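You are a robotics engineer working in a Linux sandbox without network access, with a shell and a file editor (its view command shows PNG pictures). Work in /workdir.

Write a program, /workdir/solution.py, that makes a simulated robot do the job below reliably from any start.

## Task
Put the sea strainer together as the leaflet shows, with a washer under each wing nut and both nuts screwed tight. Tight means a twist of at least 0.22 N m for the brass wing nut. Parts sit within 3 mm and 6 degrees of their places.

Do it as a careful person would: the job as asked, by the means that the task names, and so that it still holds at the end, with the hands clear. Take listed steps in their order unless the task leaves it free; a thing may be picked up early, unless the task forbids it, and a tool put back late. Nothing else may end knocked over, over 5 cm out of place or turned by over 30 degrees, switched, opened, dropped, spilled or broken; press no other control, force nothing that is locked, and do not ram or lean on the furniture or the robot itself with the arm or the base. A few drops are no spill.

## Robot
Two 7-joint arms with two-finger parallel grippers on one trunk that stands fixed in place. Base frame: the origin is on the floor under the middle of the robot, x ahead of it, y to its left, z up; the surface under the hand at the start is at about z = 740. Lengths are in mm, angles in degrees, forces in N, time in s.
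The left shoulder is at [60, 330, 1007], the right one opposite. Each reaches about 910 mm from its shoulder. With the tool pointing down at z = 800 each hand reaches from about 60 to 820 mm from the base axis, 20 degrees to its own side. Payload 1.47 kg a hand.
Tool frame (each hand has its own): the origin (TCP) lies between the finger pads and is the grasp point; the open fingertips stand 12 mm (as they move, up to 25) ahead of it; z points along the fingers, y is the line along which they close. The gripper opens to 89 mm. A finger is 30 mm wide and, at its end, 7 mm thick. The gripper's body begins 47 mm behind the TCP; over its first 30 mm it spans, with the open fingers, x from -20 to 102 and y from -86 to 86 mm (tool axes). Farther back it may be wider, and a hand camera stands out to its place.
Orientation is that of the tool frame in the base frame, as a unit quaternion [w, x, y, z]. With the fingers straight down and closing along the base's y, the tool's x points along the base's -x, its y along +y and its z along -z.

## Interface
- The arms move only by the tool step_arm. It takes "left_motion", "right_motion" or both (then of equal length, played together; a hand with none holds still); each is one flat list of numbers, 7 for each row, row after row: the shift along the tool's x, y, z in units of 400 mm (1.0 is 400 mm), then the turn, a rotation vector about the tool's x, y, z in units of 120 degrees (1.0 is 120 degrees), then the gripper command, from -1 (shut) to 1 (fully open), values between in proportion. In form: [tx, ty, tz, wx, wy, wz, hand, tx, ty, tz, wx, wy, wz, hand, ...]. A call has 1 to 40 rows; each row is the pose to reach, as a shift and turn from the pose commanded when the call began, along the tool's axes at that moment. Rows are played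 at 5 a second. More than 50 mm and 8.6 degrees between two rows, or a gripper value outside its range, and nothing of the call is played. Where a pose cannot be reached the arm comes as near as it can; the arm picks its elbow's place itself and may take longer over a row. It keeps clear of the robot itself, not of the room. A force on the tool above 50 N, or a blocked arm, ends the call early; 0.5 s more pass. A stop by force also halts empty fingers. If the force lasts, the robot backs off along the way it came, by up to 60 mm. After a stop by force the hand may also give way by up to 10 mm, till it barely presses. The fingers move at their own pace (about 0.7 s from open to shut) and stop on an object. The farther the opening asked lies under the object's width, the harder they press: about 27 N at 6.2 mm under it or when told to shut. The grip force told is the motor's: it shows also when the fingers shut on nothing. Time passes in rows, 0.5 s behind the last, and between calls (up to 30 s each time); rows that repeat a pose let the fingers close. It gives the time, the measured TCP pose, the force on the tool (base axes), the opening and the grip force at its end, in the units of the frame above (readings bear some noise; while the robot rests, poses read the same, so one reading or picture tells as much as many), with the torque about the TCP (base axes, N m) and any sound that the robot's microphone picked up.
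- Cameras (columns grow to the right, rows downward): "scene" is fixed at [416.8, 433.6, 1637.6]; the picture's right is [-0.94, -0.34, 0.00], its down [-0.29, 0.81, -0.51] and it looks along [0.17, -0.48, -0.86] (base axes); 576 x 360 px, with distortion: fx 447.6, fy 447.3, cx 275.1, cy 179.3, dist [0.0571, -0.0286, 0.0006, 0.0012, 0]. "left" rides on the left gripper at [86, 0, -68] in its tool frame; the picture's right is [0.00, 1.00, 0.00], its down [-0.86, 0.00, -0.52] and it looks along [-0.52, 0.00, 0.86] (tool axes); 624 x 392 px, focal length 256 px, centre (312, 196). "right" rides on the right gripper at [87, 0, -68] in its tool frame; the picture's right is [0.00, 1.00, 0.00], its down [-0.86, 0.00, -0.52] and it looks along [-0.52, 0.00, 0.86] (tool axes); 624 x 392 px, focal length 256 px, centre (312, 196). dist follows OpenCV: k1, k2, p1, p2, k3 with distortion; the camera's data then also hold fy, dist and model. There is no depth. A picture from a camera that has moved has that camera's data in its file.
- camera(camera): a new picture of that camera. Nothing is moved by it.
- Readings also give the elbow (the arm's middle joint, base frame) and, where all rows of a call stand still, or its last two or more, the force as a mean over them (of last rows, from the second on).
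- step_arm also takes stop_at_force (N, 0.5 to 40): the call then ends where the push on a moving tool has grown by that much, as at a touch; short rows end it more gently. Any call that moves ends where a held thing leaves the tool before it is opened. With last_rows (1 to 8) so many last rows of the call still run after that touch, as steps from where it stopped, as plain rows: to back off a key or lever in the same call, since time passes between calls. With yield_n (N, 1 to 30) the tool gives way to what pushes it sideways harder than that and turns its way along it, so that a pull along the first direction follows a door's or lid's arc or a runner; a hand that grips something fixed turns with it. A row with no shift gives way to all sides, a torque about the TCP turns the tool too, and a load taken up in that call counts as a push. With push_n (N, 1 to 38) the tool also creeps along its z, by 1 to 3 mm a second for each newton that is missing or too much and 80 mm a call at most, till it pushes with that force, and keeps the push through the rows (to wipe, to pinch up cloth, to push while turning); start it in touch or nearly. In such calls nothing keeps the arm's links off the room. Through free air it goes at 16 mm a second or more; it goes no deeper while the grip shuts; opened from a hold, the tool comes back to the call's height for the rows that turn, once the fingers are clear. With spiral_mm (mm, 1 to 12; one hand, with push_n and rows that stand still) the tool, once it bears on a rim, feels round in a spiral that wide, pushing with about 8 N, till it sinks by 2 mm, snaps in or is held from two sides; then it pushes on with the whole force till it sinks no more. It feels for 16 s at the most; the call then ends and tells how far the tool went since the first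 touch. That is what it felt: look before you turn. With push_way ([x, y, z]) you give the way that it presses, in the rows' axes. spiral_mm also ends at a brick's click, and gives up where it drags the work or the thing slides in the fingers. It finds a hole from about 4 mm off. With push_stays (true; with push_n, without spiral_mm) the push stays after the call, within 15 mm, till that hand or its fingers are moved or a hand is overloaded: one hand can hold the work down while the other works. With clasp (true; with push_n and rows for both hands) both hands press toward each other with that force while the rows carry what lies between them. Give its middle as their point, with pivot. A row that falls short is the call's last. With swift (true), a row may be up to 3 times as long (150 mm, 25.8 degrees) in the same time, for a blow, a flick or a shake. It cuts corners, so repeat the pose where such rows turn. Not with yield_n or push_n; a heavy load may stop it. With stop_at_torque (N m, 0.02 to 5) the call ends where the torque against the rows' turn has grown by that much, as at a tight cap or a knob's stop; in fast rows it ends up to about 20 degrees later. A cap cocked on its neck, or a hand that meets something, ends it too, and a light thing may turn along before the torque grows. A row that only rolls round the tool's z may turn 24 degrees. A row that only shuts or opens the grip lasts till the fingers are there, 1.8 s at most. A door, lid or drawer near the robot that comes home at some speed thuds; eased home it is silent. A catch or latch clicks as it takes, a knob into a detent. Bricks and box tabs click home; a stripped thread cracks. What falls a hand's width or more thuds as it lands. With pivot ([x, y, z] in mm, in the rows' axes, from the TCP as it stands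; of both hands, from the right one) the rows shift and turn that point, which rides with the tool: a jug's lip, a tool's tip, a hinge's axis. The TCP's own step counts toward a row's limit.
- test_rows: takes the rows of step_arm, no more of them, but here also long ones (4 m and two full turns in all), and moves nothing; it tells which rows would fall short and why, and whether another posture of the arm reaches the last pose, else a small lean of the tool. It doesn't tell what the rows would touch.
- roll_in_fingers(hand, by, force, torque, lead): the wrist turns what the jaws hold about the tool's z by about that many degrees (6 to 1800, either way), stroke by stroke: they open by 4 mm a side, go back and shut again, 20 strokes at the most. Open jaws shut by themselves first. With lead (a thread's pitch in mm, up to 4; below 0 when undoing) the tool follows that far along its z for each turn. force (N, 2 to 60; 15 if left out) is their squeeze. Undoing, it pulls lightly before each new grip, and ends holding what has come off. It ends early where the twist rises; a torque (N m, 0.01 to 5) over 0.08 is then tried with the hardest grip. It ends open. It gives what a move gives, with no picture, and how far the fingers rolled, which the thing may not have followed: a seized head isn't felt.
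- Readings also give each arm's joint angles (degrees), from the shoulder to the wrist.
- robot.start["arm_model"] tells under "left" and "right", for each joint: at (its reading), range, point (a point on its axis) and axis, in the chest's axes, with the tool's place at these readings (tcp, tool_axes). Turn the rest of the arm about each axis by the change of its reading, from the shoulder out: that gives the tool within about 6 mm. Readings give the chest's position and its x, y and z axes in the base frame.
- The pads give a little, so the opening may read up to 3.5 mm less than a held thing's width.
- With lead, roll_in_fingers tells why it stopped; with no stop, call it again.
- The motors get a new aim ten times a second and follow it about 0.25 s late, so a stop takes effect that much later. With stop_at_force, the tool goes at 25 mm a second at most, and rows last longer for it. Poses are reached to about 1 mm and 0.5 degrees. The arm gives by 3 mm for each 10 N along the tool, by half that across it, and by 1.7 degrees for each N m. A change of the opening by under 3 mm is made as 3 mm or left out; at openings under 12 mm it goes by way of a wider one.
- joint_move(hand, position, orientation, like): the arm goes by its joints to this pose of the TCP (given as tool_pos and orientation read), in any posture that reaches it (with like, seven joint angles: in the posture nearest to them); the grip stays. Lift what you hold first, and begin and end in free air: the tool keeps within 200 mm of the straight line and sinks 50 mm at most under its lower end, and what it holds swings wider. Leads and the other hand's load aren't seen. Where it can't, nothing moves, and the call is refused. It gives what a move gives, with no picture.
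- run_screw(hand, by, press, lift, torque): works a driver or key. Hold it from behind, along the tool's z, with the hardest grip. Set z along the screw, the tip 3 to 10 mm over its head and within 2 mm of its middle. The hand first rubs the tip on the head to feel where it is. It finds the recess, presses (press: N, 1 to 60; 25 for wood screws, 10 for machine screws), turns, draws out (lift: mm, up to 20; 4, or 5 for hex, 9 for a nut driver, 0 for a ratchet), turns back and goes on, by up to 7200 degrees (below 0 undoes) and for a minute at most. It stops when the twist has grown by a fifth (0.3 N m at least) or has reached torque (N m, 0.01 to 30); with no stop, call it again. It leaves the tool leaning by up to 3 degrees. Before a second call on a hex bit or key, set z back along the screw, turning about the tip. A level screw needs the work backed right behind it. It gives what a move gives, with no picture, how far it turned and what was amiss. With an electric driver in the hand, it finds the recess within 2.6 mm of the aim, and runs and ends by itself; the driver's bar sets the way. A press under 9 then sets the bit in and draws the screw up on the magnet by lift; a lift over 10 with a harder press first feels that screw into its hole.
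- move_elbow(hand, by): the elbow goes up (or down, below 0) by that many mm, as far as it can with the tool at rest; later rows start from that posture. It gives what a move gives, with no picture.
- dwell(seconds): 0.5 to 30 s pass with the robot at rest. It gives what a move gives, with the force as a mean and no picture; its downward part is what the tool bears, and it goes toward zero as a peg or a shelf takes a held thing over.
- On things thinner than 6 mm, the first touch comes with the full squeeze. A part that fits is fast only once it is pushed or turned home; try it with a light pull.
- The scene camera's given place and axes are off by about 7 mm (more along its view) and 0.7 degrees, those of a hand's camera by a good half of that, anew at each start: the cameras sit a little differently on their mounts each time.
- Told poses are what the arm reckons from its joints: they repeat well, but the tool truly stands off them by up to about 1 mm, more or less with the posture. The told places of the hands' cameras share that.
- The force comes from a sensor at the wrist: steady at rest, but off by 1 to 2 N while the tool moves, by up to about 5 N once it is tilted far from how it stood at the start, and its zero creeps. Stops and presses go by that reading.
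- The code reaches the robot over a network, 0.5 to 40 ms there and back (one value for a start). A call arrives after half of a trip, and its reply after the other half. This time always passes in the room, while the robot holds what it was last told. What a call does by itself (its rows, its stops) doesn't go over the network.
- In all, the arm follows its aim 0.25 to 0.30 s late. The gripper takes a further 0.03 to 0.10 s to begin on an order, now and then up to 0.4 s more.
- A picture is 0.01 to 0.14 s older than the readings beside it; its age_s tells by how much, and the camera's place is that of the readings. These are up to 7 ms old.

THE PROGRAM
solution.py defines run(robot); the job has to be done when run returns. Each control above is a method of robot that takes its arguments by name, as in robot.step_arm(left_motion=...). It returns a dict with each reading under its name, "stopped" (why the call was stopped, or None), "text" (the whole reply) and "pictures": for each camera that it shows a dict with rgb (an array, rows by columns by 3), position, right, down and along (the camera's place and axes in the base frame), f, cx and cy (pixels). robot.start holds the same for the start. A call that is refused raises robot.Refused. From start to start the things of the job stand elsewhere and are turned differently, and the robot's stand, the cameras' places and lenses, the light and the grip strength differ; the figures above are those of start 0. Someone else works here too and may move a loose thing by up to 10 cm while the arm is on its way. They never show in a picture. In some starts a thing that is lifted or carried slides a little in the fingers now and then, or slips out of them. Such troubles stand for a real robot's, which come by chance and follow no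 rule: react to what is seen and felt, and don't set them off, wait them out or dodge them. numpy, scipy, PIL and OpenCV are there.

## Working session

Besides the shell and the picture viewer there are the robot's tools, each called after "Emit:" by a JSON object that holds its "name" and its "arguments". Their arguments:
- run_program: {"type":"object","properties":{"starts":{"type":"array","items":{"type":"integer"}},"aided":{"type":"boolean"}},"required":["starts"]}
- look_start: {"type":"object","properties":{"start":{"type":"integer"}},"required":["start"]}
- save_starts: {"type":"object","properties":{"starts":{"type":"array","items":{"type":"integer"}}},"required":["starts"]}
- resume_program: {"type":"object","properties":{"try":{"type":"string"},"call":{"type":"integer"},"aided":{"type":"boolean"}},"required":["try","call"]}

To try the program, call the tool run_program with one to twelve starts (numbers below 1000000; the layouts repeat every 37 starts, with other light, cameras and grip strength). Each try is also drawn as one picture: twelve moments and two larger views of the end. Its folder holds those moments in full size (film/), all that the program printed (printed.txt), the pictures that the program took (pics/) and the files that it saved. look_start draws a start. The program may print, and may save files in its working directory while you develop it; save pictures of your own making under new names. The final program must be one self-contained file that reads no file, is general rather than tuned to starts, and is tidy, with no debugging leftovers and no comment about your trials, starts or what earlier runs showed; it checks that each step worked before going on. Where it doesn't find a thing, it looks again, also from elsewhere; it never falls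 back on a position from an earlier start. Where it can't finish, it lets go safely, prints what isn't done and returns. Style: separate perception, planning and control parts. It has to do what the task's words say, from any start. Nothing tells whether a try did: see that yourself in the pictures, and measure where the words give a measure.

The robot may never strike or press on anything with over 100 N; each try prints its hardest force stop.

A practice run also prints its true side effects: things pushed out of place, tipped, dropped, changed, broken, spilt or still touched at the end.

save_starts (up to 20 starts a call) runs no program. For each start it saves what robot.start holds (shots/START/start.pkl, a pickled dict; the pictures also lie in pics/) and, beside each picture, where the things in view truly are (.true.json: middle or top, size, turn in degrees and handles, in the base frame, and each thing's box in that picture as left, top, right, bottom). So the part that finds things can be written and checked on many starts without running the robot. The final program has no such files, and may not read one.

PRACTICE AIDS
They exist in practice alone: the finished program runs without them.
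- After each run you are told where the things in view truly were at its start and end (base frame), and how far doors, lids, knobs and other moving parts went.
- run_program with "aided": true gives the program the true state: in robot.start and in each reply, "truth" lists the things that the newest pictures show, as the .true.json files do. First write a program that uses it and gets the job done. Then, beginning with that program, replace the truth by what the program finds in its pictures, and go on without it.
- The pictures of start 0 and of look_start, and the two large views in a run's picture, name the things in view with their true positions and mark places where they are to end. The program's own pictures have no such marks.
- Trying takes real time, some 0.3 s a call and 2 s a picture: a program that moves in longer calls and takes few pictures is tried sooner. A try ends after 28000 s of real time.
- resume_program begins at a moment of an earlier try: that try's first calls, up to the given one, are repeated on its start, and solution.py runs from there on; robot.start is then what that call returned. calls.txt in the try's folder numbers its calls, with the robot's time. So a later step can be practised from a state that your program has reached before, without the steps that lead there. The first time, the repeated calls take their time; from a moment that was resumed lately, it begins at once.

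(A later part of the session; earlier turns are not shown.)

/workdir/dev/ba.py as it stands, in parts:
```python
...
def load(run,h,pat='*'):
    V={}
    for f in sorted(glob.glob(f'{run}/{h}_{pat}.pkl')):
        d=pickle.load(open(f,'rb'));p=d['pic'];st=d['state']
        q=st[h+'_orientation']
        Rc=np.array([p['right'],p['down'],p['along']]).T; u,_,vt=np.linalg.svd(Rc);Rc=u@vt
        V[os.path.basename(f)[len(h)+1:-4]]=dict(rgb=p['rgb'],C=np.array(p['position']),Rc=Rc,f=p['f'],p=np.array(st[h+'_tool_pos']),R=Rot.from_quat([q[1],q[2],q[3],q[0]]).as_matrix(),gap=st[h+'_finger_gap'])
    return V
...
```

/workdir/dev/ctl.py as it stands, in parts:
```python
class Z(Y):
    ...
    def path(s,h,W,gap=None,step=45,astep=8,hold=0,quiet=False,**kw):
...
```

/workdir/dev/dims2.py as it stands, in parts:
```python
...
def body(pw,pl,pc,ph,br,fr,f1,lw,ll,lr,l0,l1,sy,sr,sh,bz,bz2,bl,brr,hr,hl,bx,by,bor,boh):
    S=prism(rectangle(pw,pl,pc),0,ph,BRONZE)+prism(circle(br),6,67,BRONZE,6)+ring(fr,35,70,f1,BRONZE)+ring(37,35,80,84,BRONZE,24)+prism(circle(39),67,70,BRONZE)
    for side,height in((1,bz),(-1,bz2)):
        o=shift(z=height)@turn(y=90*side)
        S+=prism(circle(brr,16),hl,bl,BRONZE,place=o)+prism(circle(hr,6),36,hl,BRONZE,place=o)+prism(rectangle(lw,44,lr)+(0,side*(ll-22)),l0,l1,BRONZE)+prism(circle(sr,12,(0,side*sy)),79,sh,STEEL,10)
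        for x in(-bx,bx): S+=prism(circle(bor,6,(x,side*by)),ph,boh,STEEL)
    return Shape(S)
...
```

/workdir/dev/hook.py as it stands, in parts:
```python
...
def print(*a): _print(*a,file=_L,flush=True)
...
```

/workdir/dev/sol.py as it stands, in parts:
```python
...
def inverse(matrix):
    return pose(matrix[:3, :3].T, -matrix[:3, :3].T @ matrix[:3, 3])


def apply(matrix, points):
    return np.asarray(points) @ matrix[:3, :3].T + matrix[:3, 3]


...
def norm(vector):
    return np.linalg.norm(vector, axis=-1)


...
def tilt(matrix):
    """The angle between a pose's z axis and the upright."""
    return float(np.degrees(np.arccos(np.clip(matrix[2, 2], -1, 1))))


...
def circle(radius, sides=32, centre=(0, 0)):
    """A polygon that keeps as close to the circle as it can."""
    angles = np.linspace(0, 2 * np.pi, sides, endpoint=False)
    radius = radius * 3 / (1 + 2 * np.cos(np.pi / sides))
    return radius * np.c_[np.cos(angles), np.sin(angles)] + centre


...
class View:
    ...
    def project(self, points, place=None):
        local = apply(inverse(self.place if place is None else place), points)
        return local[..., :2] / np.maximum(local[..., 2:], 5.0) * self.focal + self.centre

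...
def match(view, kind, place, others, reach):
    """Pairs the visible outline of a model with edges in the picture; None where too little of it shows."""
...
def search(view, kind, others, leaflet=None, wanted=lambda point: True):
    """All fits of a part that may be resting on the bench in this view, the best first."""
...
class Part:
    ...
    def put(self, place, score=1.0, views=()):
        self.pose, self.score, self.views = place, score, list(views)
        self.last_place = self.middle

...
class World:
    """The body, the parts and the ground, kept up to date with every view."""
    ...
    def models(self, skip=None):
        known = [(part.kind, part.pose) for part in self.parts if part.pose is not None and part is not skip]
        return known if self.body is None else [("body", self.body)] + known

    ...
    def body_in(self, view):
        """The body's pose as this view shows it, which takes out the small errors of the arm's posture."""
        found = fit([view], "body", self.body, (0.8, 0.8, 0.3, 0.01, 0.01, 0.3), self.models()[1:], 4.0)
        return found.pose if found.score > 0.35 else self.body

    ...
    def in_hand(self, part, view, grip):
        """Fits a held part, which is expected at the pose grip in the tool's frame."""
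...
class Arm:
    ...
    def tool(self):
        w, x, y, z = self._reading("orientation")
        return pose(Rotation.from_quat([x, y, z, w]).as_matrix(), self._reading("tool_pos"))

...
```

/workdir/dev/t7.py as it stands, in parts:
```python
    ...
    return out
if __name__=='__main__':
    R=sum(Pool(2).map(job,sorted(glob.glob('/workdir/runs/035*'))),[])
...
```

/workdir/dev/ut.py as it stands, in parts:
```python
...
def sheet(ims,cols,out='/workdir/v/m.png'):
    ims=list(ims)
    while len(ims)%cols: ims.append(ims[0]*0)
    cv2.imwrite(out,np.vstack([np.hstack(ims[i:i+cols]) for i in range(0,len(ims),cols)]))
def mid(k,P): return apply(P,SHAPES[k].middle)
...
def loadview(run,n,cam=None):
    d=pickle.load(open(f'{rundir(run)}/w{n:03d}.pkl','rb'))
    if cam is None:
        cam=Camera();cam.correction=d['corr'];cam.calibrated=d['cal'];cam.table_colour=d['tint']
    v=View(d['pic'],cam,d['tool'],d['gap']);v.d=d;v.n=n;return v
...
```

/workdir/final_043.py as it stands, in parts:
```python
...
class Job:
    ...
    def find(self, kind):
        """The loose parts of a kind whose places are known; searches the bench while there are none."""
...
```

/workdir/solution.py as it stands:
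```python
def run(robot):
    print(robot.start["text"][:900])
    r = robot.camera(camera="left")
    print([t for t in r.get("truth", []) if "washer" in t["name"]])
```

```bash
cd /workdir; cp final_043.py solution.py; python - <<'E'
import glob,re
n=0;sp=0
for f in sorted(glob.glob('runs/0[34]*/log.txt')):
    if f[5:8]<'033': continue
    L=open(f).read().split('\n');w=False;held='';spiral=''
    for l in L:
        if '== install' in l: w='washer' in l
        if not w: continue
        if ' held ' in l: held=l;spiral=''
        if 'since the first touch' in l and 'STOP' in l: spiral=l
        if ' insert ' in l:
            n+=1
            if spiral or 'False' in l:
                sp+=1;print(f[5:17],re.sub(' +',' ',held[held.find('v'):]));print('      ',spiral[spiral.find('touch'):][:110],'|',re.sub(' +',' ',l[l.find('insert'):][:12]+l[l.find('off'):]))
print(n,sp)
E
cat dev/ut.py
```

```text
033_start26/ e
       touch: [0.1, -0.4, -16.1] / STOP stopped in row 5 (right hand): it sank and bears again, or is held from two s | insert True off [ 0.2 -1.1 -5.7] F [0.1 0.1 1.3] gap 23.9
033_start34/ e
       touch: [0.3, -1.6, -16.8] / STOP stopped in row 5 (right hand): it sank and bears again, or is held from two s | insert True off [ 0.2 -0.7 -4.6] F [-0.7 -0.3 1.6] gap 23.9
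033_start4/l e
       touch: [-0.1, -0.7, -14.4] / STOP stopped in row 5 (right hand): it sank and bears again, or is held from two  | insert True off [-0.3 -0.2 -2.7] F [-0.5 -0.4 1.1] gap 24.0
033_start5/l e
       touch: [-0.7, -0.4, -17.0] / STOP stopped in row 5 (right hand): it sank and bears again, or is held from two  | insert True off [ 0.1 0.1 -4.8] F [-0.2 0.3 0.9] gap 24.0
033_start7/l e
       touch: [-0.9, -0.4, -16.2] / STOP stopped in row 5 (right hand): it sank and bears again, or is held from two  | insert True off [-0.4 -1. -6.3] F [ 0. -0.2 1.3] gap 24.0
033_start9/l e
       touch: [-0.4, -0.4, -16.2] / STOP stopped in row 5 (right hand): it sank and bears again, or is held from two  | insert True off [-0.3 -0.2 -5.1] F [-0.2 -0.3 0.3] gap 24.0
034_start117 e
       touch: [-0.2, -0.3, -16.3] / STOP stopped in row 5 (right hand): it sank and bears again, or is held from two  | insert True off [-0.4 -0.4 -5.7] F [-0.5 -0.1 0.8] gap 24.1
034_start119 e
       touch: [-1.3, -1.2, 0.2] / STOP stopped in row 5 (right hand): it sank and bears again, or is held from two si | insert True off [-1.4 -1.8 -4.1] F [0.2 0.4 0.6] gap 24.1
034_start119 e
       touch: [-0.6, -0.3, -16.3] / STOP stopped in row 5 (right hand): it sank and bears again, or is held from two  | insert True off [-0.7 -0.8 -5.8] F [-0.1 -0.5 1.8] gap 24.1
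034_start121 e
       touch: [-0.8, -0.7, -15.4] / STOP stopped in row 5 (right hand): it sank and bears again, or is held from two  | insert True off [-0.3 -0.6 -3.9] F [ 0.1 -0.1 0.6] gap 23.9
034_start121 e
       touch: [-0.9, -1.9, -15.2] / STOP stopped in row 5 (right hand): it sank and bears again, or is held from two  | insert True off [-0.1 -2.1 -5.3] F [ 0.5 -1.2 0.9] gap 23.9
034_start122 e
       touch: [-0.8, 1.9, -16.9] / STOP stopped in row 5 (right hand): it sank and bears again, or is held from two s | insert True off [ 0.3 1.9 -5. ] F [ 0.6 -0.1 0.2] gap 24.1
034_start122 e
       touch: [0.2, -2.8, -16.7] / STOP stopped in row 5 (right hand): it sank and bears again, or is held from two s | insert True off [ 0.5 -2.6 -4.8] F [ 0.3 -0.6 0.7] gap 24.1
034_start123 e
       touch: [-0.2, -0.2, -1.7] / STOP stopped in row 5 (left hand): it sank and bears again, or is held from two si | insert True off [ 0.2 0. -4.3] F [-0.9 0.9 1.3] gap 23.9
034_start125 e
       touch: [-0.3, -2.9, -16.2] / STOP stopped in row 5 (right hand): it sank and bears again, or is held from two  | insert True off [ 0.4 -2.3 -4.9] F [0.2 0.9 1.8] gap 24.1
034_start126 e
       touch: [-0.3, -0.8, -16.2] / STOP stopped in row 5 (right hand): it sank and bears again, or is held from two  | insert True off [ 0. -0.5 -5.3] F [0.5 0.2 0.8] gap 23.9
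034_start127 e
       touch: [-0.3, 0.4, -14.0] / STOP stopped in row 5 (right hand): it sank and bears again, or is held from two s | insert True off [ 0. -0.1 -3.1] F [ 0.4 -0.1 0.5] gap 22.3
034_start127 e
       touch: [0.3, -2.0, -17.2] / STOP stopped in row 5 (right hand): it sank and bears again, or is held from two s | insert True off [ 0.2 -1.3 -5.7] F [0.1 0.1 0.8] gap 24.1
034_start128 e
       touch: [0.0, -1.2, -15.0] / STOP stopped in row 5 (right hand): it sank and bears again, or is held from two s | insert True off [ 0.4 -0.5 -4.3] F [ 0.7 -1.4 0.9] gap 23.6
034_start128 e
       touch: [-0.1, 0.8, -0.3] / STOP stopped in row 5 (right hand): it sank and bears again, or is held from two si | insert True off [-0.1 1.9 -5.3] F [-0.1 -0.2 2.6] gap 22.0
035_start130 e
       touch: [-0.7, -0.9, -13.7] / STOP stopped in row 5 (right hand): it sank and bears again, or is held from two  | insert True off [-0.1 -0.7 -3.4] F [-0.9 -0.8 1.1] gap 22.4
035_start130 e
       touch: [0.7, -1.9, -17.0] / STOP stopped in row 5 (right hand): it sank and bears again, or is held from two s | insert True off [ 1. -1.5 -5.6] F [-0.5 -0.2 1.1] gap 24.1
035_start131 e
       touch: [-0.3, -0.1, -15.9] / STOP stopped in row 5 (right hand): it sank and bears again, or is held from two  | insert True off [-0.6 0.1 -4.8] F [-0.9 -0.2 0.7] gap 24.0
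035_start131 e
       touch: [-0.5, -0.9, -16.3] / STOP stopped in row 5 (right hand): it sank and bears again, or is held from two  | insert True off [-0.3 -1. -6.4] F [-0.6 -0.2 0.5] gap 24.0
035_start133 e
       touch: [0.6, -3.2, -17.1] / STOP stopped in row 5 (right hand): it sank and bears again, or is held from two s | insert True off [ 0.6 -2.3 -5.5] F [0.3 0.1 0.9] gap 24.0
035_start138 e
       touch: [0.0, -0.3, -15.6] / STOP stopped in row 5 (right hand): it sank and bears again, or is held from two s | insert True off [ 0.3 -0.7 -4.9] F [ 0.2 -0.4 1.1] gap 24.0
035_start140 e
       touch: [-0.3, -0.2, -0.1] / STOP stopped in row 5 (right hand): it sank and bears again, or is held from two s | insert True off [-0.1 0.1 -4.8] F [-0.1 -1.6 1.9] gap 24.0
036_start144 v77 0.97/0.9 slid [-0.1 -0.2 0.5] [ 0.1 -0.3 0.1] [570. 42.3 865.4] tl0 | err[ 1. -0.7 -0.6] tl2
        | insert Falseoff [-5.3 8.1 5.8] F [-3.1 4.3 3.8] gap 2.4
036_start146 e
       touch: [-0.7, 1.0, -35.1] / STOP stopped in row 5 (left hand): it sank and bears again, or is held from two si | insert True off [ -0.2 -0.1 -23. ] F [-0.9 -0.1 1.1] gap 22.4
036_start150 e
       touch: [0.0, 0.3, -19.6] / STOP stopped in row 5 (right hand): it sank and bears again, or is held from two si | insert True off [-0.4 -0.1 -8.5] F [0. 0.3 2.6] gap 22.4
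037_start142 e
       touch: [-0.9, -0.7, -16.5] / STOP stopped in row 5 (right hand): it sank and bears again, or is held from two  | insert True off [ 0. -0.8 -5.3] F [ 0.1 -1. 1.1] gap 24.0
037_start142 e
       touch: [-0.2, -0.7, -15.3] / STOP stopped in row 5 (right hand): it sank and bears again, or is held from two  | insert True off [ 0.2 -0.7 -4.8] F [ 0.4 -0.9 1.2] gap 24.0
037_start146 e
       touch: [-0.2, -1.7, -0.2] / STOP stopped in row 5 (right hand): it sank and bears again, or is held from two s | insert True off [ 0. -2.4 -5.9] F [ 0.9 -0.4 0.8] gap 24.0
040_start179 e
       touch: [-0.7, -1.6, 0.2] / STOP stopped in row 5 (right hand): it sank and bears again, or is held from two si | insert True off [-0.4 -1.4 -4.3] F [ 0. -0.9 1.1] gap 24.0
040_start179 e
       touch: [0.9, -1.4, -0.1] / STOP stopped in row 5 (right hand): it sank and bears again, or is held from two si | insert True off [ 1.1 -2. -5.4] F [-0.3 -0.5 1.2] gap 24.0
040_start181 e
       touch: [-0.3, -1.8, -13.8] / STOP stopped in row 5 (left hand): it sank and bears again, or is held from two s | insert True off [ 0. -2.6 -3.5] F [-0.1 -0.3 1.4] gap 21.9
040_start183 e
       touch: [0.1, -0.5, -15.8] / STOP stopped in row 5 (right hand): it sank and bears again, or is held from two s | insert True off [-0.2 -1.7 -4.9] F [ 0.7 -0.2 1.4] gap 23.9
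040_start191 e
       touch: [1.0, -3.7, -16.2] / STOP stopped in row 5 (right hand): it sank and bears again, or is held from two s | insert True off [ 1.3 -2.2 -4.3] F [-1.9 0.2 0.9] gap 24.0
040_start191 e
       touch: [-1.8, -0.5, -1.0] / STOP stopped in row 5 (right hand): it sank and bears again, or is held from two s | insert True off [-1.3 -0.9 -5.6] F [0.3 0.1 0.6] gap 24.0
040_start197 e
       touch: [-0.5, 3.5, -15.6] / STOP stopped in row 5 (left hand): it sank and bears again, or is held from two si | insert True off [-0.4 2.2 -4.2] F [ 0. -0.4 1.4] gap 24.0
041_start202 e
       touch: [-0.5, -0.5, -14.8] / STOP stopped in row 5 (right hand): it sank and bears again, or is held from two  | insert True off [-0.7 -0.3 -3.8] F [ 0.1 -0.4 0.6] gap 22.4
041_start203 e
       touch: [0.9, -2.1, -16.0] / STOP stopped in row 5 (right hand): it sank and bears again, or is held from two s | insert True off [ 1.1 -2. -5.4] F [-0.6 -0.7 1.3] gap 24.0
041_start204 e
       touch: [-0.5, -0.5, -17.3] / STOP stopped in row 5 (right hand): it sank and bears again, or is held from two  | insert True off [-0.6 -0.6 -6.6] F [-0.1 -0.4 1.4] gap 24.0
041_start207 e
       touch: [-0.1, -0.7, -15.4] / STOP stopped in row 5 (right hand): it sank and bears again, or is held from two  | insert True off [-0.4 -0.3 -4.1] F [ 0. -0.3 1. ] gap 23.9
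047_start326 e
       touch: [-0.7, 0.9, -0.8] / STOP stopped in row 5 (left hand): it sank and bears again, or is held from two sid | insert True off [-1.1 1.5 -3.6] F [ 0.3 -0.3 1.5] gap 24.0
106 45
import sys,pickle,json,glob,time,os; sys.path[:0]=['/workdir/dev']
from sol import *
np.set_printoptions(precision=1,suppress=True,linewidth=200)
KIND={'strainer basket':'basket','lid seal':'seal','clear lid':'lid','lid yoke':'yoke','steel washer':'washer','brass wing nut':'nut'}
def toolpose(st,h):
    q=st[h+'_orientation'];return pose(Rotation.from_quat([q[1],q[2],q[3],q[0]]).as_matrix(),st[h+'_tool_pos'])
def draw(view,models,scale=1.5,txt=None):
    im=cv2.resize(view.rgb[...,::-1].astype(np.uint8),None,fx=scale,fy=scale,interpolation=cv2.INTER_CUBIC)
    lab=paint(view,models,(-.5+.5/scale,)*2,np.array(im.shape[1::-1]),scale)
    e=(lab!=np.roll(lab,1,0))|(lab!=np.roll(lab,1,1));im[e]=(0,0,255)
    f=cv2.resize(view.fingers.astype(np.uint8),im.shape[1::-1]);im[(f!=np.roll(f,1,0))|(f!=np.roll(f,1,1))]=(0,255,0)
    if txt: cv2.putText(im,txt,(4,16),0,.55,(255,0,255),2)
    return im
def sheet(ims,cols,out='/workdir/v/m.png'):
    ims=list(ims)
    while len(ims)%cols: ims.append(ims[0]*0)
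    cv2.imwrite(out,np.vstack([np.hstack(ims[i:i+cols]) for i in range(0,len(ims),cols)]))
def mid(k,P): return apply(P,SHAPES[k].middle)
def rundir(tag): return sorted(glob.glob(f'/workdir/runs/{tag}*'))[-1]
def loadview(run,n,cam=None):
    d=pickle.load(open(f'{rundir(run)}/w{n:03d}.pkl','rb'))
    if cam is None:
        cam=Camera();cam.correction=d['corr'];cam.calibrated=d['cal'];cam.table_colour=d['tint']
    v=View(d['pic'],cam,d['tool'],d['gap']);v.d=d;v.n=n;return v
def terr(kind,P,truth):
    T=[t for t in truth if KIND.get(t['name'])==kind];m=mid(kind,P);s=f'{m} tl{tilt(P):.0f}'
    if not T: return s
    t=min(T,key=lambda t:norm(m-t['centre']));yaw=bearing(P[:3,0])+(90 if kind in('yoke','basket') else 0)
    return s+f" | err{m-t['centre']} tl{t['tilt']}"+(f" dyaw{wrap(yaw-t['yaw'],180):.1f}" if kind in('yoke','basket','nut') else '')
def rebuild(run,n,first=0):
    w=World();cams={}
    last=loadview(run,n)
    for i in range(n,first-1,-1):
        d=pickle.load(open(f'{rundir(run)}/w{i:03d}.pkl','rb'))
        if d['hand'] not in cams:
            c=Camera();c.correction=d['corr'];c.calibrated=d['cal'];c.table_colour=d['tint'];cams[d['hand']]=c
        v=loadview(run,i,cams[d['hand']])
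        if i<10 or not d['load']: w.ground.carve(v,d['models'] if i>9 else loadview(run,10).d['before'])
    vs=[loadview(run,i) for i in range(10)]
    for v in vs: v.camera=cams.get(v.d['hand'],v.camera)
    L=find_leaflet(vs);w.leaflet=L
    if L is not None: w.ground.add_leaflet(L)
    M=last.d['models'];w.body=M[0][1];free=list(w.parts)
    for k,P in M[1:]:
        p=next(p for p in free if p.kind==k);free.remove(p);p.put(P)
    return w
def mapim(w,sp=None):
    sp=sp or Space(w);h=sp.heights
    im=cv2.applyColorMap(np.clip(h/275*255,0,255).astype(np.uint8),cv2.COLORMAP_JET)
    sm=cv2.resize(w.ground.smooth.astype(np.uint8),None,fx=2,fy=2,interpolation=0)>0
    im[(h==0)&sm]=(200,200,200);low=cv2.resize(w.ground.height,None,fx=2,fy=2,interpolation=0);im[(h==0)&(low>0)]=(0,120,0)
    return cv2.resize(im[::-1,::-1],None,fx=2,fy=2,interpolation=0)
```

```bash
cd /workdir/dev; cat > t15.py <<'E'
from ut import *
import re
cases=[]
for f in sorted(glob.glob('/workdir/runs/0[34]*/log.txt')):
    run=f.split('/')[-2]
    if run<'033': continue
    w=False;held=[]
    for l in open(f):
        if '== install' in l: w='washer' in l
        if not w: continue
        if ' take ' in l: held=[];wd=re.search(r' w(\d+)',l).group(1)
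        m=re.search(r' held v(\d+)',l)
        if m: held.append(int(m.group(1)))
        if ' insert ' in l and held and os.path.exists(f'/workdir/runs/{run}/w{held[-1]:03d}.pkl'): cases.append((run,held,wd));held=list(held)
pickle.dump(cases,open('wcases.pkl','wb'));print(len(cases))
for run,held,wd in cases:
    v0=loadview(run,held[0]);v=loadview(run,held[-1]);g0=v0.d['load'][1]
    w=World();M=v.d['before'];w.body=M[0][1];free=list(w.parts);part=None
    for k,P in M[1:]:
        p=next(p for p in free if p.kind==k);free.remove(p);p.put(P)
    part=max((p for p in w.parts if p.kind=='washer' and p.pose is not None),key=lambda p:-norm(p.middle-(v0.tool@g0)[:3,3]))
    f=w.in_hand(part,v,v.d['load'][1]);part.put(f.pose);B=w.body_in(v)
    T=[t for t in v.d['truth'] if 'washer' in t['name']]
    if not T: continue
    t=min(T,key=lambda t:norm(mid('washer',f.pose)-t['centre']));c=np.array(t['centre'])
    tb=np.round((w.body[:3,3]-(20,10,0))/50)*50+(20,10,0);tb[2]=740
    R=v.tool[:3,:3];est=mid('washer',f.pose)
    e=(est-B[:3,3])-(c-tb)
    print(run,wd,v.d['hand'][0],'prior',mid('washer',g0),'est',mid('washer',inverse(v.tool)@f.pose),'true',apply(inverse(v.tool),c),'relerr',e@R,'body',(B[:3,3]-tb)@R,'tl',round(tilt(f.pose)),t['tilt'],'%.2f'%f.score)
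E
python t15.py
```

```text
106
033_start26 24 r prior [-0.5  0.  20.8] est [-0.3 -0.6 21.7] true [ 0.6 -0.3 20.8] relerr [-0.3  0.1  1.2] body [-0.6 -0.3 -0.3] tl 3 4 0.88
033_start26 24 r prior [-0.3  0.  20.7] est [-1.1 -0.7 21.9] true [ 0.6  0.3 21.2] relerr [-1.6 -0.8  1. ] body [-0.1 -0.2 -0.4] tl 0 4 0.88
033_start34 24 l prior [-0.3  0.  20.9] est [-1.5  0.7 21.5] true [-1.4  0.5 22.5] relerr [ 0.7 -0.6 -0.9] body [-0.7  0.8 -0.1] tl 0 3 0.92
033_start34 24 r prior [-0.3 -0.  20.3] est [-1.6 -0.2 21.1] true [-0.6  0.1 20. ] relerr [-0.3 -0.5  1.4] body [-0.8  0.1 -0.3] tl 0 1 0.94
033_start4 24 r prior [-0.7  0.  21.1] est [-1.3 -0.  21.9] true [-0.5  0.6 21.6] relerr [-0.4  0.3  0.6] body [-0.3 -1.  -0.3] tl 1 2 0.94
033_start4 24 r prior [-1.   0.  21.1] est [-1.1 -1.5 22. ] true [ 0.2 -0.4 22. ] relerr [ 0.1 -0.7  0.1] body [-1.4 -0.4 -0.2] tl 0 5 0.86
033_start5 24 r prior [-0.1  0.  21.1] est [-1.5  0.6 21.7] true [-0.9 -0.1 21. ] relerr [0.1 0.4 0.9] body [-0.8  0.3 -0.2] tl 0 2 0.92
033_start5 24 r prior [ 0.5  0.  20.9] est [ 0.2  0.8 20.9] true [ 0.   0.3 21.5] relerr [ 0.5 -0.1 -0.2] body [-0.4  0.5 -0.4] tl 0 1 0.90
033_start7 24 r prior [-1.1  0.  21.8] est [-0.7 -0.3 22.4] true [ 0.1  0.2 21.2] relerr [-1.  -0.5  1.4] body [ 0.1 -0.  -0.2] tl 1 2 0.91
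033_start7 24 r prior [-0.5  0.  21.8] est [-1.4 -0.3 22.2] true [-0.5  0.1 20.6] relerr [-1.4 -1.   2. ] body [ 0.5  0.6 -0.4] tl 1 5 0.94
033_start9 24 r prior [-0.1  0.  20.5] est [-1.  -0.4 21.8] true [-0.7 -0.1 21. ] relerr [-0.8  0.2  0.7] body [ 0.5 -0.6  0. ] tl 2 2 0.90
033_start9 24 r prior [-0.5  0.  20.5] est [-1.7 -0.4 21.3] true [-1.3 -0.  20.6] relerr [-0.5  0.1  0.9] body [ 0.1 -0.5 -0.2] tl 0 5 0.90
034_start111 24 r prior [-0.4  0.  21.3] est [-1.3 -0.1 21.9] true [-0.2  0.1 21. ] relerr [-1.  -0.1  0.9] body [-0.1 -0.1 -0.1] tl 3 1 0.91
034_start111 24 r prior [-0.6  0.  21.4] est [-0.7 -0.2 21.6] true [-1.3 -0.2 21.8] relerr [0.6 0.6 0.1] body [ 0.  -0.5 -0.2] tl 0 2 0.94
034_start117 24 r prior [ 0.2  0.  20.2] est [-0.2 -0.3 21.2] true [ 1.   0.5 20.3] relerr [-0.9 -0.2  1.2] body [-0.3 -0.7 -0.3] tl 2 1 0.90
034_start117 24 r prior [-0.9  0.  20.7] est [-1.1 -0.9 21.7] true [-0.8  0.3 20.7] relerr [-0.2 -0.6  1.4] body [-0.1 -0.6 -0.3] tl 2 1 0.90
034_start119 24 r prior [-0.1  0.  20.8] est [-2.4 -0.8 21.4] true [-0.2  0.3 19.9] relerr [-0.8 -0.5  1.9] body [-1.4 -0.6 -0.3] tl 1 6 0.93
034_start119 24 r prior [-0.   0.  20.3] est [-2.2 -0.4 21.8] true [ 0.2  0.2 21.2] relerr [-1.3 -0.4  1. ] body [-1.1 -0.2 -0.5] tl 1 3 0.89
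034_start121 24 r prior [-0.1  0.  21.3] est [-0.4 -0.4 22.1] true [ 0.7 -0.1 20.9] relerr [-1.   0.2  1.2] body [-0.1 -0.4 -0.1] tl 1 3 0.85
034_start121 24 r prior [-0.1  0.  21.8] est [-1.  -0.1 22.5] true [ 1.3 -0.5 20.9] relerr [-1.7  0.5  2. ] body [-0.5 -0.1 -0.3] tl 1 3 0.86
034_start122 24 r prior [ 0.4  0.  20.5] est [-0.2  1.3 21.8] true [ 1.3  0.  21.6] relerr [-1.9  0.5  0.8] body [ 0.3  0.7 -0.6] tl 4 4 0.97
034_start122 24 r prior [ 0.   0.  20.3] est [-1.9  0.6 20.9] true [ 2.1  0.1 19.7] relerr [-2.8  0.3  1.6] body [-1.1  0.2 -0.4] tl 0 4 0.86
034_start123 24 l prior [-0.5 -0.  20.1] est [-1.5 -0.  21.2] true [-0.8 -0.1 20.9] relerr [-0.2  0.1  0.4] body [-0.5  0.  -0.1] tl 2 4 0.91
034_start123 24 l prior [ 0.3  0.  20.7] est [ 0.1  0.2 21.4] true [-0.5 -0.4 19.9] relerr [-0.8  0.8  1.5] body [ 1.4 -0.1 -0. ] tl 1 3 0.88
034_start124 24 l prior [-0.2  0.  20.8] est [ 0.   0.1 21.2] true [-0.2  0.1 20.6] relerr [-0.1  0.5  0.9] body [ 0.4 -0.6 -0.3] tl 2 1 0.89
034_start124 24 r prior [ 0.1  0.  21. ] est [-0.1 -0.3 21.4] true [ 0.3 -0.1 20.9] relerr [0.6 0.1 1. ] body [-1.  -0.3 -0.4] tl 1 3 0.95
034_start125 24 r prior [-0.2  0.  20.9] est [-2.1  0.6 21.7] true [-2.6  0.4 21.1] relerr [-0.   0.6  0.7] body [ 0.5 -0.4 -0.1] tl 1 5 0.90
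034_start125 24 r prior [ 0.5 -0.  20.9] est [-1.3  0.4 21.7] true [-0.7  1.  20.5] relerr [-1.5 -0.6  1.6] body [ 0.8  0.1 -0.4] tl 1 4 0.87
034_start126 24 r prior [ 0.3  0.  20.6] est [-0.4 -0.2 21.5] true [-0.3  0.4 21.2] relerr [ 0.1 -0.1  0.4] body [-0.1 -0.5 -0.1] tl 1 1 0.89
034_start126 24 r prior [ 0.3  0.  20.9] est [-0.8 -0.1 21.4] true [ 0.5  0.9 20.2] relerr [-0.8 -0.8  1.7] body [-0.5 -0.2 -0.5] tl 1 2 0.94
034_start127 24 r prior [-0.2  0.  21.2] est [-0.1 -0.3 21.3] true [ 0.5 -0.1 19.8] relerr [-0.9  0.1  1.5] body [ 0.3 -0.3 -0.1] tl 1 1 0.91
034_start127 24 r prior [-0.6  0.  21.9] est [-0.7 -0.3 22.3] true [ 0.6 -0.2 21. ] relerr [-1.7 -0.2  1.6] body [ 0.4  0.1 -0.3] tl 1 2 0.97
034_start128 24 r prior [ 0.2  0.  20.2] est [-0.8 -0.2 20.6] true [ 1.9  0.  18.6] relerr [-1.8  0.6  2.1] body [-0.8 -0.9 -0.1] tl 1 6 0.90
034_start128 24 r prior [-0.7  0.  21.3] est [-1.7  0.1 21.8] true [-0.2 -0.9 19.7] relerr [-2.1  0.7  2.3] body [ 0.6  0.3 -0.2] tl 1 3 0.88
034_start129 24 r prior [-0.2  0.  20.6] est [-1.4 -0.4 21.5] true [-0.1  0.1 21.2] relerr [-0.6  0.4  0.5] body [-0.7 -0.9 -0.2] tl 1 3 0.92
034_start129 24 r prior [-0.3  0.  21. ] est [-1.1 -0.5 21.5] true [-0.7  0.1 21.1] relerr [0.2 0.2 0.7] body [-0.6 -0.7 -0.3] tl 1 3 0.95
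035_start112 22 l prior [-15.7  -0.   24.4] est [-15.9  -0.7  25.2] true [-17.3   1.5  24.3] relerr [-11.9   4.9 -17.5] body [13.2 -7.  18.4] tl 0 1 0.98
035_start112 24 l prior [-0.4  0.  21.2] est [-0.4 -0.6 21.5] true [ 0.1  0.5 21.7] relerr [-20.2  10.5  -1. ] body [ 19.7 -11.6   0.7] tl 5 4 0.94
035_start130 24 r prior [ 0.7  0.  20.7] est [-2.3  0.8 20.9] true [-0.4  0.  18.7] relerr [-2.   0.4  2.4] body [ 0.1  0.4 -0.3] tl 0 1 0.87
035_start130 24 r prior [-0.1  0.  21. ] est [-1.1  0.9 21.7] true [ 0.8  0.5 20.2] relerr [-2.   0.2  1.9] body [ 0.1  0.2 -0.4] tl 1 2 0.89
035_start131 24 r prior [-0.5  0.  21. ] est [-0.6 -0.2 21.5] true [-0.1  0.1 20.5] relerr [ 0.4 -0.2  1.1] body [-1.  -0.1 -0.1] tl 1 3 0.87
035_start131 24 r prior [-0.4 -0.  20.9] est [-1.1 -0.7 21.5] true [-0.  -0.1 19.9] relerr [-0.1 -0.3  1.9] body [-1.  -0.3 -0.3] tl 1 3 0.93
035_start132 24 r prior [ 0.1  0.  20.9] est [-1.1 -0.4 21.6] true [-0.2  0.1 20.1] relerr [-0.2  0.2  1.6] body [-0.6 -0.7 -0.2] tl 2 0 0.89
035_start132 24 r prior [-0.2  0.  21. ] est [-1.3 -0.1 21.8] true [-0.2 -0.2 20.4] relerr [-0.8  0.5  1.7] body [-0.3 -0.4 -0.3] tl 0 3 0.87
035_start133 24 l prior [-0.1 -0.  20.7] est [-2.7 -0.4 20.8] true [ 0.6  0.6 18.5] relerr [-1.6 -0.4  2.3] body [-1.7 -0.6 -0. ] tl 2 1 0.94
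035_start133 24 r prior [-0.3  0.  20.7] est [-2.  -0.  21.4] true [ 0.6 -0.1 20.7] relerr [-1.  -0.5  1.1] body [-1.5  0.5 -0.4] tl 2 5 0.88
035_start135 24 r prior [-0.3  0.  20.7] est [-1.8 -0.4 21.4] true [-1.4 -0.1 21.1] relerr [ 0.3 -0.4  0.6] body [-0.7  0.  -0.2] tl 0 2 0.88
035_start135 24 r prior [-0.6  0.  20.6] est [-1.4 -0.6 20.7] true [-0.7  0.1 21.3] relerr [-0.   0.1 -0.2] body [-0.7 -0.8 -0.4] tl 1 0 0.88
035_start136 24 l prior [-0.   0.  20.4] est [-0.5 -0.9 21.4] true [-0.1  0.6 21.6] relerr [ 0.4 -0.4 -0. ] body [-0.8 -1.2 -0.2] tl 0 2 0.94
035_start136 24 l prior [-0.6  0.  20.8] est [-1.3 -0.7 21.6] true [ 0.2  0.2 20.5] relerr [-0.7  0.1  1.5] body [-0.7 -1.  -0.4] tl 1 1 0.91
035_start138 24 r prior [-0.5  0.  21.4] est [-1.2 -0.6 21.9] true [ 0.3 -0.5 20.8] relerr [-1.5  0.7  1.2] body [ 0.  -0.8 -0.1] tl 1 1 0.92
035_start138 24 r prior [-0.5  0.  21.1] est [-0.2 -0.6 21.5] true [-0.  -0.3 20.7] relerr [-0.2 -0.   1.1] body [-0.  -0.2 -0.3] tl 2 1 0.88
035_start139 24 r prior [ 0.8  0.  21.2] est [ 1.2 -0.5 21.5] true [ 0.2  0.3 21.1] relerr [ 1.1 -0.1  0.5] body [-0.  -0.7 -0.1] tl 1 2 0.93
035_start139 24 r prior [-0.1 -0.  20.8] est [-0.2 -0.7 21.2] true [ 0.2 -0.5 20.4] relerr [-0.3  0.4  1.2] body [-0.2 -0.6 -0.4] tl 0 2 0.96
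035_start140 24 r prior [ 0.2  0.  21.3] est [-0.6 -0.2 22.1] true [ 1.  -0.6 21.9] relerr [-0.3  0.4  0.5] body [-1.4  0.1 -0.3] tl 0 1 0.88
035_start140 24 r prior [ 0.1  0.  20.5] est [-0.6 -0.  20.9] true [ 1.1 -0.7 20.8] relerr [-0.3  0.3  0.6] body [-1.4  0.4 -0.5] tl 1 3 0.93
036_start144 24 l prior [-0.4  0.  20.4] est [-1.5  0.3 21. ] true [-0.5  0.3 20.2] relerr [-1.2 -0.2  0.8] body [ 0.3  0.2 -0.1] tl 0 3 0.88
036_start144 22 l prior [-14.5   0.   24.5] est [-13.6  -0.9  25.6] true [-13.4   0.1  24.6] relerr [ 0.3 -0.2  1.5] body [-0.4 -0.9 -0.5] tl 0 2 0.98
036_start144 22 r prior [-14.6  -0.   24.1] est [-15.2  -0.3  25.1] true [-14.3  -0.4  24. ] relerr [-1.5 -0.2  0.4] body [0.6 0.3 0.7] tl 1 179 0.98
036_start146 24 l prior [-0.1  0.  20.7] est [-4.   0.  24.9] true [ 1.1 -0.2 20. ] relerr [-5.2  0.   5. ] body [ 0.1  0.2 -0.2] tl 2 2 0.97
036_start146 22 r prior [-14.3  -0.   24.5] est [-14.9   0.2  25. ] true [-15.    0.7  23.3] relerr [-0.3 -0.4  1.3] body [ 0.4 -0.1  0.5] tl 1 1 0.95
036_start146 24 l prior [ 0.2  0.  22.6] est [-0.9 -0.5 22.8] true [-2.6 -0.8 23.1] relerr [ 1.2 -0.2 -0.2] body [ 0.5  0.5 -0. ] tl 1 2 0.82
036_start150 24 r prior [ 0.6  0.  21.5] est [ 0.5 -0.4 21.8] true [ 0.6  0.8 21.4] relerr [ 0.6 -0.6  0.4] body [-0.7 -0.6 -0. ] tl 1 2 0.92
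036_start150 22 r prior [-15.8  -0.   24.1] est [-14.2  -0.8  25.5] true [-14.8  -0.   23.9] relerr [-0.2 -0.2  0.6] body [ 0.8 -0.6  0.9] tl 2 1 0.99
036_start161 22 r prior [-13.8  -0.   23.8] est [-16.8   0.5  25.3] true [-14.8   0.1  23.7] relerr [-2.3 -0.5  1.1] body [0.3 0.9 0.4] tl 0 2 0.98
036_start161 22 l prior [-13.5   0.   23.3] est [-15.6  -0.1  25.7] true [-14.1   0.3  25.6] relerr [-1.2  0.3  0.7] body [-0.4 -0.7 -0.6] tl 2 3 0.97
037_start142 24 r prior [ 0.1 -0.  20.8] est [-1.4 -0.1 21.6] true [-0.2 -0.1 20.4] relerr [-0.4 -0.1  1.4] body [-0.8  0.1 -0.2] tl 3 2 0.98
037_start142 24 r prior [-0.1  0.  20.7] est [-1.9 -0.3 22.1] true [-0.2  0.3 20.6] relerr [-1.1 -0.6  1.8] body [-0.6 -0.  -0.3] tl 0 4 0.90
037_start146 24 r prior [-0.3  0.  21.4] est [-0.9 -0.4 22.1] true [ 0.6  0.6 20.7] relerr [-1.4 -0.4  1.5] body [-0.1 -0.5 -0.1] tl 1 1 0.88
037_start146 24 r prior [-1.8  0.  21.2] est [-2.  -0.5 21.2] true [ 0.9 -0.3 19.8] relerr [-2.   0.3  1.7] body [-0.9 -0.5 -0.3] tl 1 1 0.92
037_start152 24 r prior [ 0.2  0.  20.2] est [ 0.1 -0.2 20.3] true [-0.4 -0.5 19.1] relerr [-0.2  0.7  1.3] body [ 0.7 -0.4 -0.1] tl 1 2 0.91
037_start152 24 r prior [ 0.5  0.  20.6] est [ 0.7 -0.1 21.2] true [ 0.8  0.6 20.3] relerr [-1.   0.   1.2] body [ 0.9 -0.7 -0.3] tl 1 3 0.93
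037_start154 24 r prior [ 0.5  0.  20. ] est [-0.3  0.5 20.6] true [-0.   0.5 19.7] relerr [ 0.1 -0.2  0.9] body [-0.4  0.3 -0. ] tl 1 3 0.93
037_start154 24 r prior [-0.6  0.  21. ] est [-1.   0.1 21.2] true [ 0.1 -0.  20.1] relerr [-0.3 -0.   1.5] body [-0.8  0.1 -0.4] tl 2 3 0.95
037_start155 24 r prior [ 0.3  0.  21.1] est [-0.  -1.  21.5] true [ 0.8 -0.5 21.1] relerr [-0.7  0.1  0.6] body [-0.2 -0.5 -0.2] tl 0 2 0.88
037_start155 24 r prior [-0.2  0.  20.5] est [-0.8 -0.9 21.2] true [-2.2  0.1 22.3] relerr [ 1.6 -0.6 -0.8] body [-0.3 -0.4 -0.4] tl 0 4 0.92
040_start179 24 r prior [-0.2 -0.  20.8] est [-1.1  0.4 21.3] true [-1.1  0.7 19.9] relerr [-0.1 -0.1  1.6] body [ 0.1 -0.2 -0.2] tl 1 1 0.89
040_start179 24 r prior [-0.  -0.  20.9] est [-1.3  0.5 22. ] true [-1.2  1.  20.9] relerr [-1.2 -0.2  1.5] body [ 1.1 -0.3 -0.4] tl 0 3 0.85
040_start181 24 l prior [-0.   0.  21.7] est [-5.   0.8 21. ] true [-0.1  0.3 18.1] relerr [-3.2  0.5  3. ] body [-1.7  0.  -0.2] tl 4 0 0.96
040_start181 24 l prior [-0.5  0.  20.7] est [-3.   0.8 21.7] true [-0.5  1.1 20.9] relerr [-0.9 -0.2  1.1] body [-1.6 -0.1 -0.3] tl 1 4 0.89
040_start183 24 r prior [-0.1  0.  21. ] est [-1.4  0.1 21.5] true [ 1.1  0.3 19.9] relerr [-2.2  0.1  1.7] body [-0.4 -0.3 -0. ] tl 1 2 0.88
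040_start183 24 r prior [-2.2  0.  20.6] est [-0.3 -0.4 21.1] true [ 1.1  0.4 20.7] relerr [-1.6 -0.1  0.4] body [ 0.2 -0.6 -0. ] tl 2 1 0.92
040_start184 24 l prior [ 0.6 -0.  21.3] est [-1.   0.  22.1] true [ 0.  -0.7 21. ] relerr [-0.5  0.4  1.1] body [-0.5  0.4  0. ] tl 2 1 0.91
040_start184 24 l prior [ 0.4  0.  20.8] est [-0.9 -0.1 21.7] true [ 0.9 -0.3 20.5] relerr [-0.7  0.1  1.4] body [-1.1  0.1 -0.2] tl 0 3 0.88
040_start191 24 r prior [-0.4  0.  20.9] est [-1.4 -0.3 21.2] true [-0.1 -0.7 20.2] relerr [-1.7  0.1  1.2] body [ 0.4  0.3 -0.3] tl 1 2 0.89
040_start191 24 r prior [ 0.   0.  20.7] est [ 0.  -0.3 21.6] true [ 0.9 -0.4 21.3] relerr [-1.4 -0.   0.6] body [ 0.6  0.1 -0.4] tl 0 3 0.90
040_start194 24 r prior [-0.3 -0.  20.9] est [-1.5  0.2 21.9] true [-0.4 -0.5 21.9] relerr [-0.3  0.4  0.3] body [-0.8  0.3 -0.3] tl 1 1 0.89
040_start194 24 r prior [-0.2  0.  20.6] est [-1.2 -0.1 21.1] true [ 0.4  0.  21. ] relerr [-0.8 -0.4  0.6] body [-0.8  0.3 -0.5] tl 1 2 0.95
040_start197 24 l prior [ 0.2 -0.  20.7] est [-0.9 -0.3 21. ] true [ 0.3 -0.  19.3] relerr [-1.1  0.6  2.2] body [-0.  -0.9 -0.6] tl 2 2 0.93
040_start197 24 l prior [-0.3 -0.  20.6] est [-2.2 -0.8 20.7] true [-0.8  0.3 19.6] relerr [-1.2 -0.2  1.4] body [-0.2 -0.8 -0.3] tl 1 4 0.86
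040_start198 24 r prior [ 0.8 -0.  20.7] est [-0.2  0.3 21.4] true [ 0.   0.5 21.8] relerr [-0.  -0.3 -0.1] body [-0.2  0.1 -0.2] tl 1 1 0.93
040_start198 22 l prior [-14.1   0.   25. ] est [-15.   -0.6  25.1] true [-15.7   0.6  24.6] relerr [ 0.8 -0.8  0.8] body [-0.2 -0.5 -0.3] tl 1 177 0.98
041_start200 24 l prior [ 0.4 -0.  20.6] est [ 0.5  0.5 21.3] true [ 0.  -0.7 21. ] relerr [ 0.8 -0.3  0.3] body [-0.3  1.5 -0.1] tl 0 1 0.91
041_start200 22 r prior [-13.9  -0.   22.6] est [-13.1  -0.   23.2] true [-13.3   0.3  22.2] relerr [-0.3 -0.3  0.4] body [ 0.5 -0.   0.6] tl 1 4 0.98
041_start201 22 r prior [-16.8  -0.   25.7] est [-15.6   0.9  24.5] true [-15.5   1.5  22. ] relerr [-0.3 -0.2  2.2] body [ 0.3 -0.4  0.4] tl 0 178 0.98
041_start202 24 r prior [-0.5  0.  21.7] est [-1.3 -0.6 22.1] true [-0.5 -0.5 21.6] relerr [-0.5  0.2  0.8] body [-0.4 -0.3 -0.3] tl 2 2 0.91
041_start202 22 r prior [-13.1  -0.   24.9] est [-12.3  -0.3  25.3] true [-13.2  -0.4  24.5] relerr [ 0.1  0.3 -0.1] body [ 0.8 -0.2  0.9] tl 1 3 0.96
041_start203 24 r prior [-0.2  0.  21.8] est [ 0.   0.3 22.2] true [ 2.3 -0.3 19.5] relerr [-2.   1.2  2.8] body [-0.2 -0.6 -0.1] tl 1 3 0.86
041_start203 22 r prior [-14.1  -0.   22.8] est [-15.1   0.3  24.5] true [-14.4  -0.2  23.5] relerr [-1.1  0.8  0.4] body [ 0.5 -0.3  0.5] tl 2 5 0.99
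041_start204 24 r prior [ 0.1  0.  22.2] est [-0.9 -1.  21.9] true [-0.  -0.1 21.8] relerr [-0.7  0.   0.2] body [-0.2 -0.9 -0.1] tl 2 4 0.86
041_start204 22 r prior [-14.4   0.   22.5] est [-17.3  -0.7  22.4] true [-16.8   0.5  20.3] relerr [-1.1 -0.8  1.5] body [ 0.6 -0.4  0.6] tl 1 4 0.99
041_start207 24 r prior [ 0.2  0.  20.8] est [-0.7  0.4 21.3] true [-0.5  0.1 20.2] relerr [-0.9 -0.1  1. ] body [0.8 0.4 0.1] tl 4 4 0.90
041_start207 22 l prior [-14.7   0.   24.2] est [-15.2  -1.   23.5] true [-14.9   0.1  23.5] relerr [-0.1 -0.2  0.4] body [-0.3 -0.9 -0.4] tl 2 3 0.97
042_start201 22 r prior [-14.9  -0.   23.8] est [-15.3   0.8  24.7] true [-15.2   1.1  22.4] relerr [-1.1  0.8  1.3] body [ 0.9 -1.2  1.1] tl 1 1 0.96
047_start326 24 l prior [-0.3 -0.  20.2] est [-2.   0.6 20.5] true [ 0.   0.5 19.4] relerr [-0.8  0.7  1.6] body [-1.3 -0.6 -0.5] tl 1 4 0.93
047_start326 24 l prior [-0.1  0.  21.4] est [-1.6 -0.3 21.8] true [-1.1 -0.4 19.2] relerr [-1.6 -0.2  2.9] body [ 1.1  0.3 -0.3] tl 2 9 0.88
```

```bash
cd /workdir/dev; cat > t16.py <<'E'
from ut import *
cases=pickle.load(open('wcases.pkl','rb'))
def setup(run,held):
    v0=loadview(run,held[0]);v=loadview(run,held[-1]);g0=v0.d['load'][1]
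    w=World();M=v.d['before'];w.body=M[0][1];free=list(w.parts)
    for k,P in M[1:]:
        p=next(p for p in free if p.kind==k);free.remove(p);p.put(P)
    part=max((p for p in w.parts if p.kind=='washer' and p.pose is not None),key=lambda p:-norm(p.middle-(v0.tool@g0)[:3,3]))
    return w,part,v0,v,g0
if __name__=='__main__':
  ims=[]
  for tag in sys.argv[1:]:
    r,i=tag.split(':');run,held,wd=[c for c in cases if c[0]==r][int(i)]
    w,part,v0,v,g0=setup(run,held)
    for vv in (v0,v):
        f=w.in_hand(part,vv,vv.d['load'][1]);c=vv.project(mid('washer',f.pose));S=5
        A=np.array([[S,0,200-S*c[0]],[0,S,200-S*c[1]]])
        im=cv2.warpAffine(np.clip(255*(vv.rgb[...,::-1]/255)**.7,0,255).astype(np.uint8),A,(400,400),flags=cv2.INTER_CUBIC)
        m=match(vv,'washer',f.pose,w.models(part),2.5)
        for p,q in zip(vv.project(apply(f.pose,m.points)),m.pixels):
            cv2.circle(im,tuple(int(x) for x in A@[*p,1]),1,(0,0,255),-1);cv2.circle(im,tuple(int(x) for x in A@[*q,1]),1,(0,255,0),-1)
        cv2.putText(im,f'{run} v{vv.n}',(4,16),0,.5,(0,255,255),1);ims.append(im)
  sheet(ims,4)
E
python t16.py 040_start181:0 036_start146:0 047_start326:1 034_start122:1 041_start203:0 035_start133:0
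```

```text
(no output)
```

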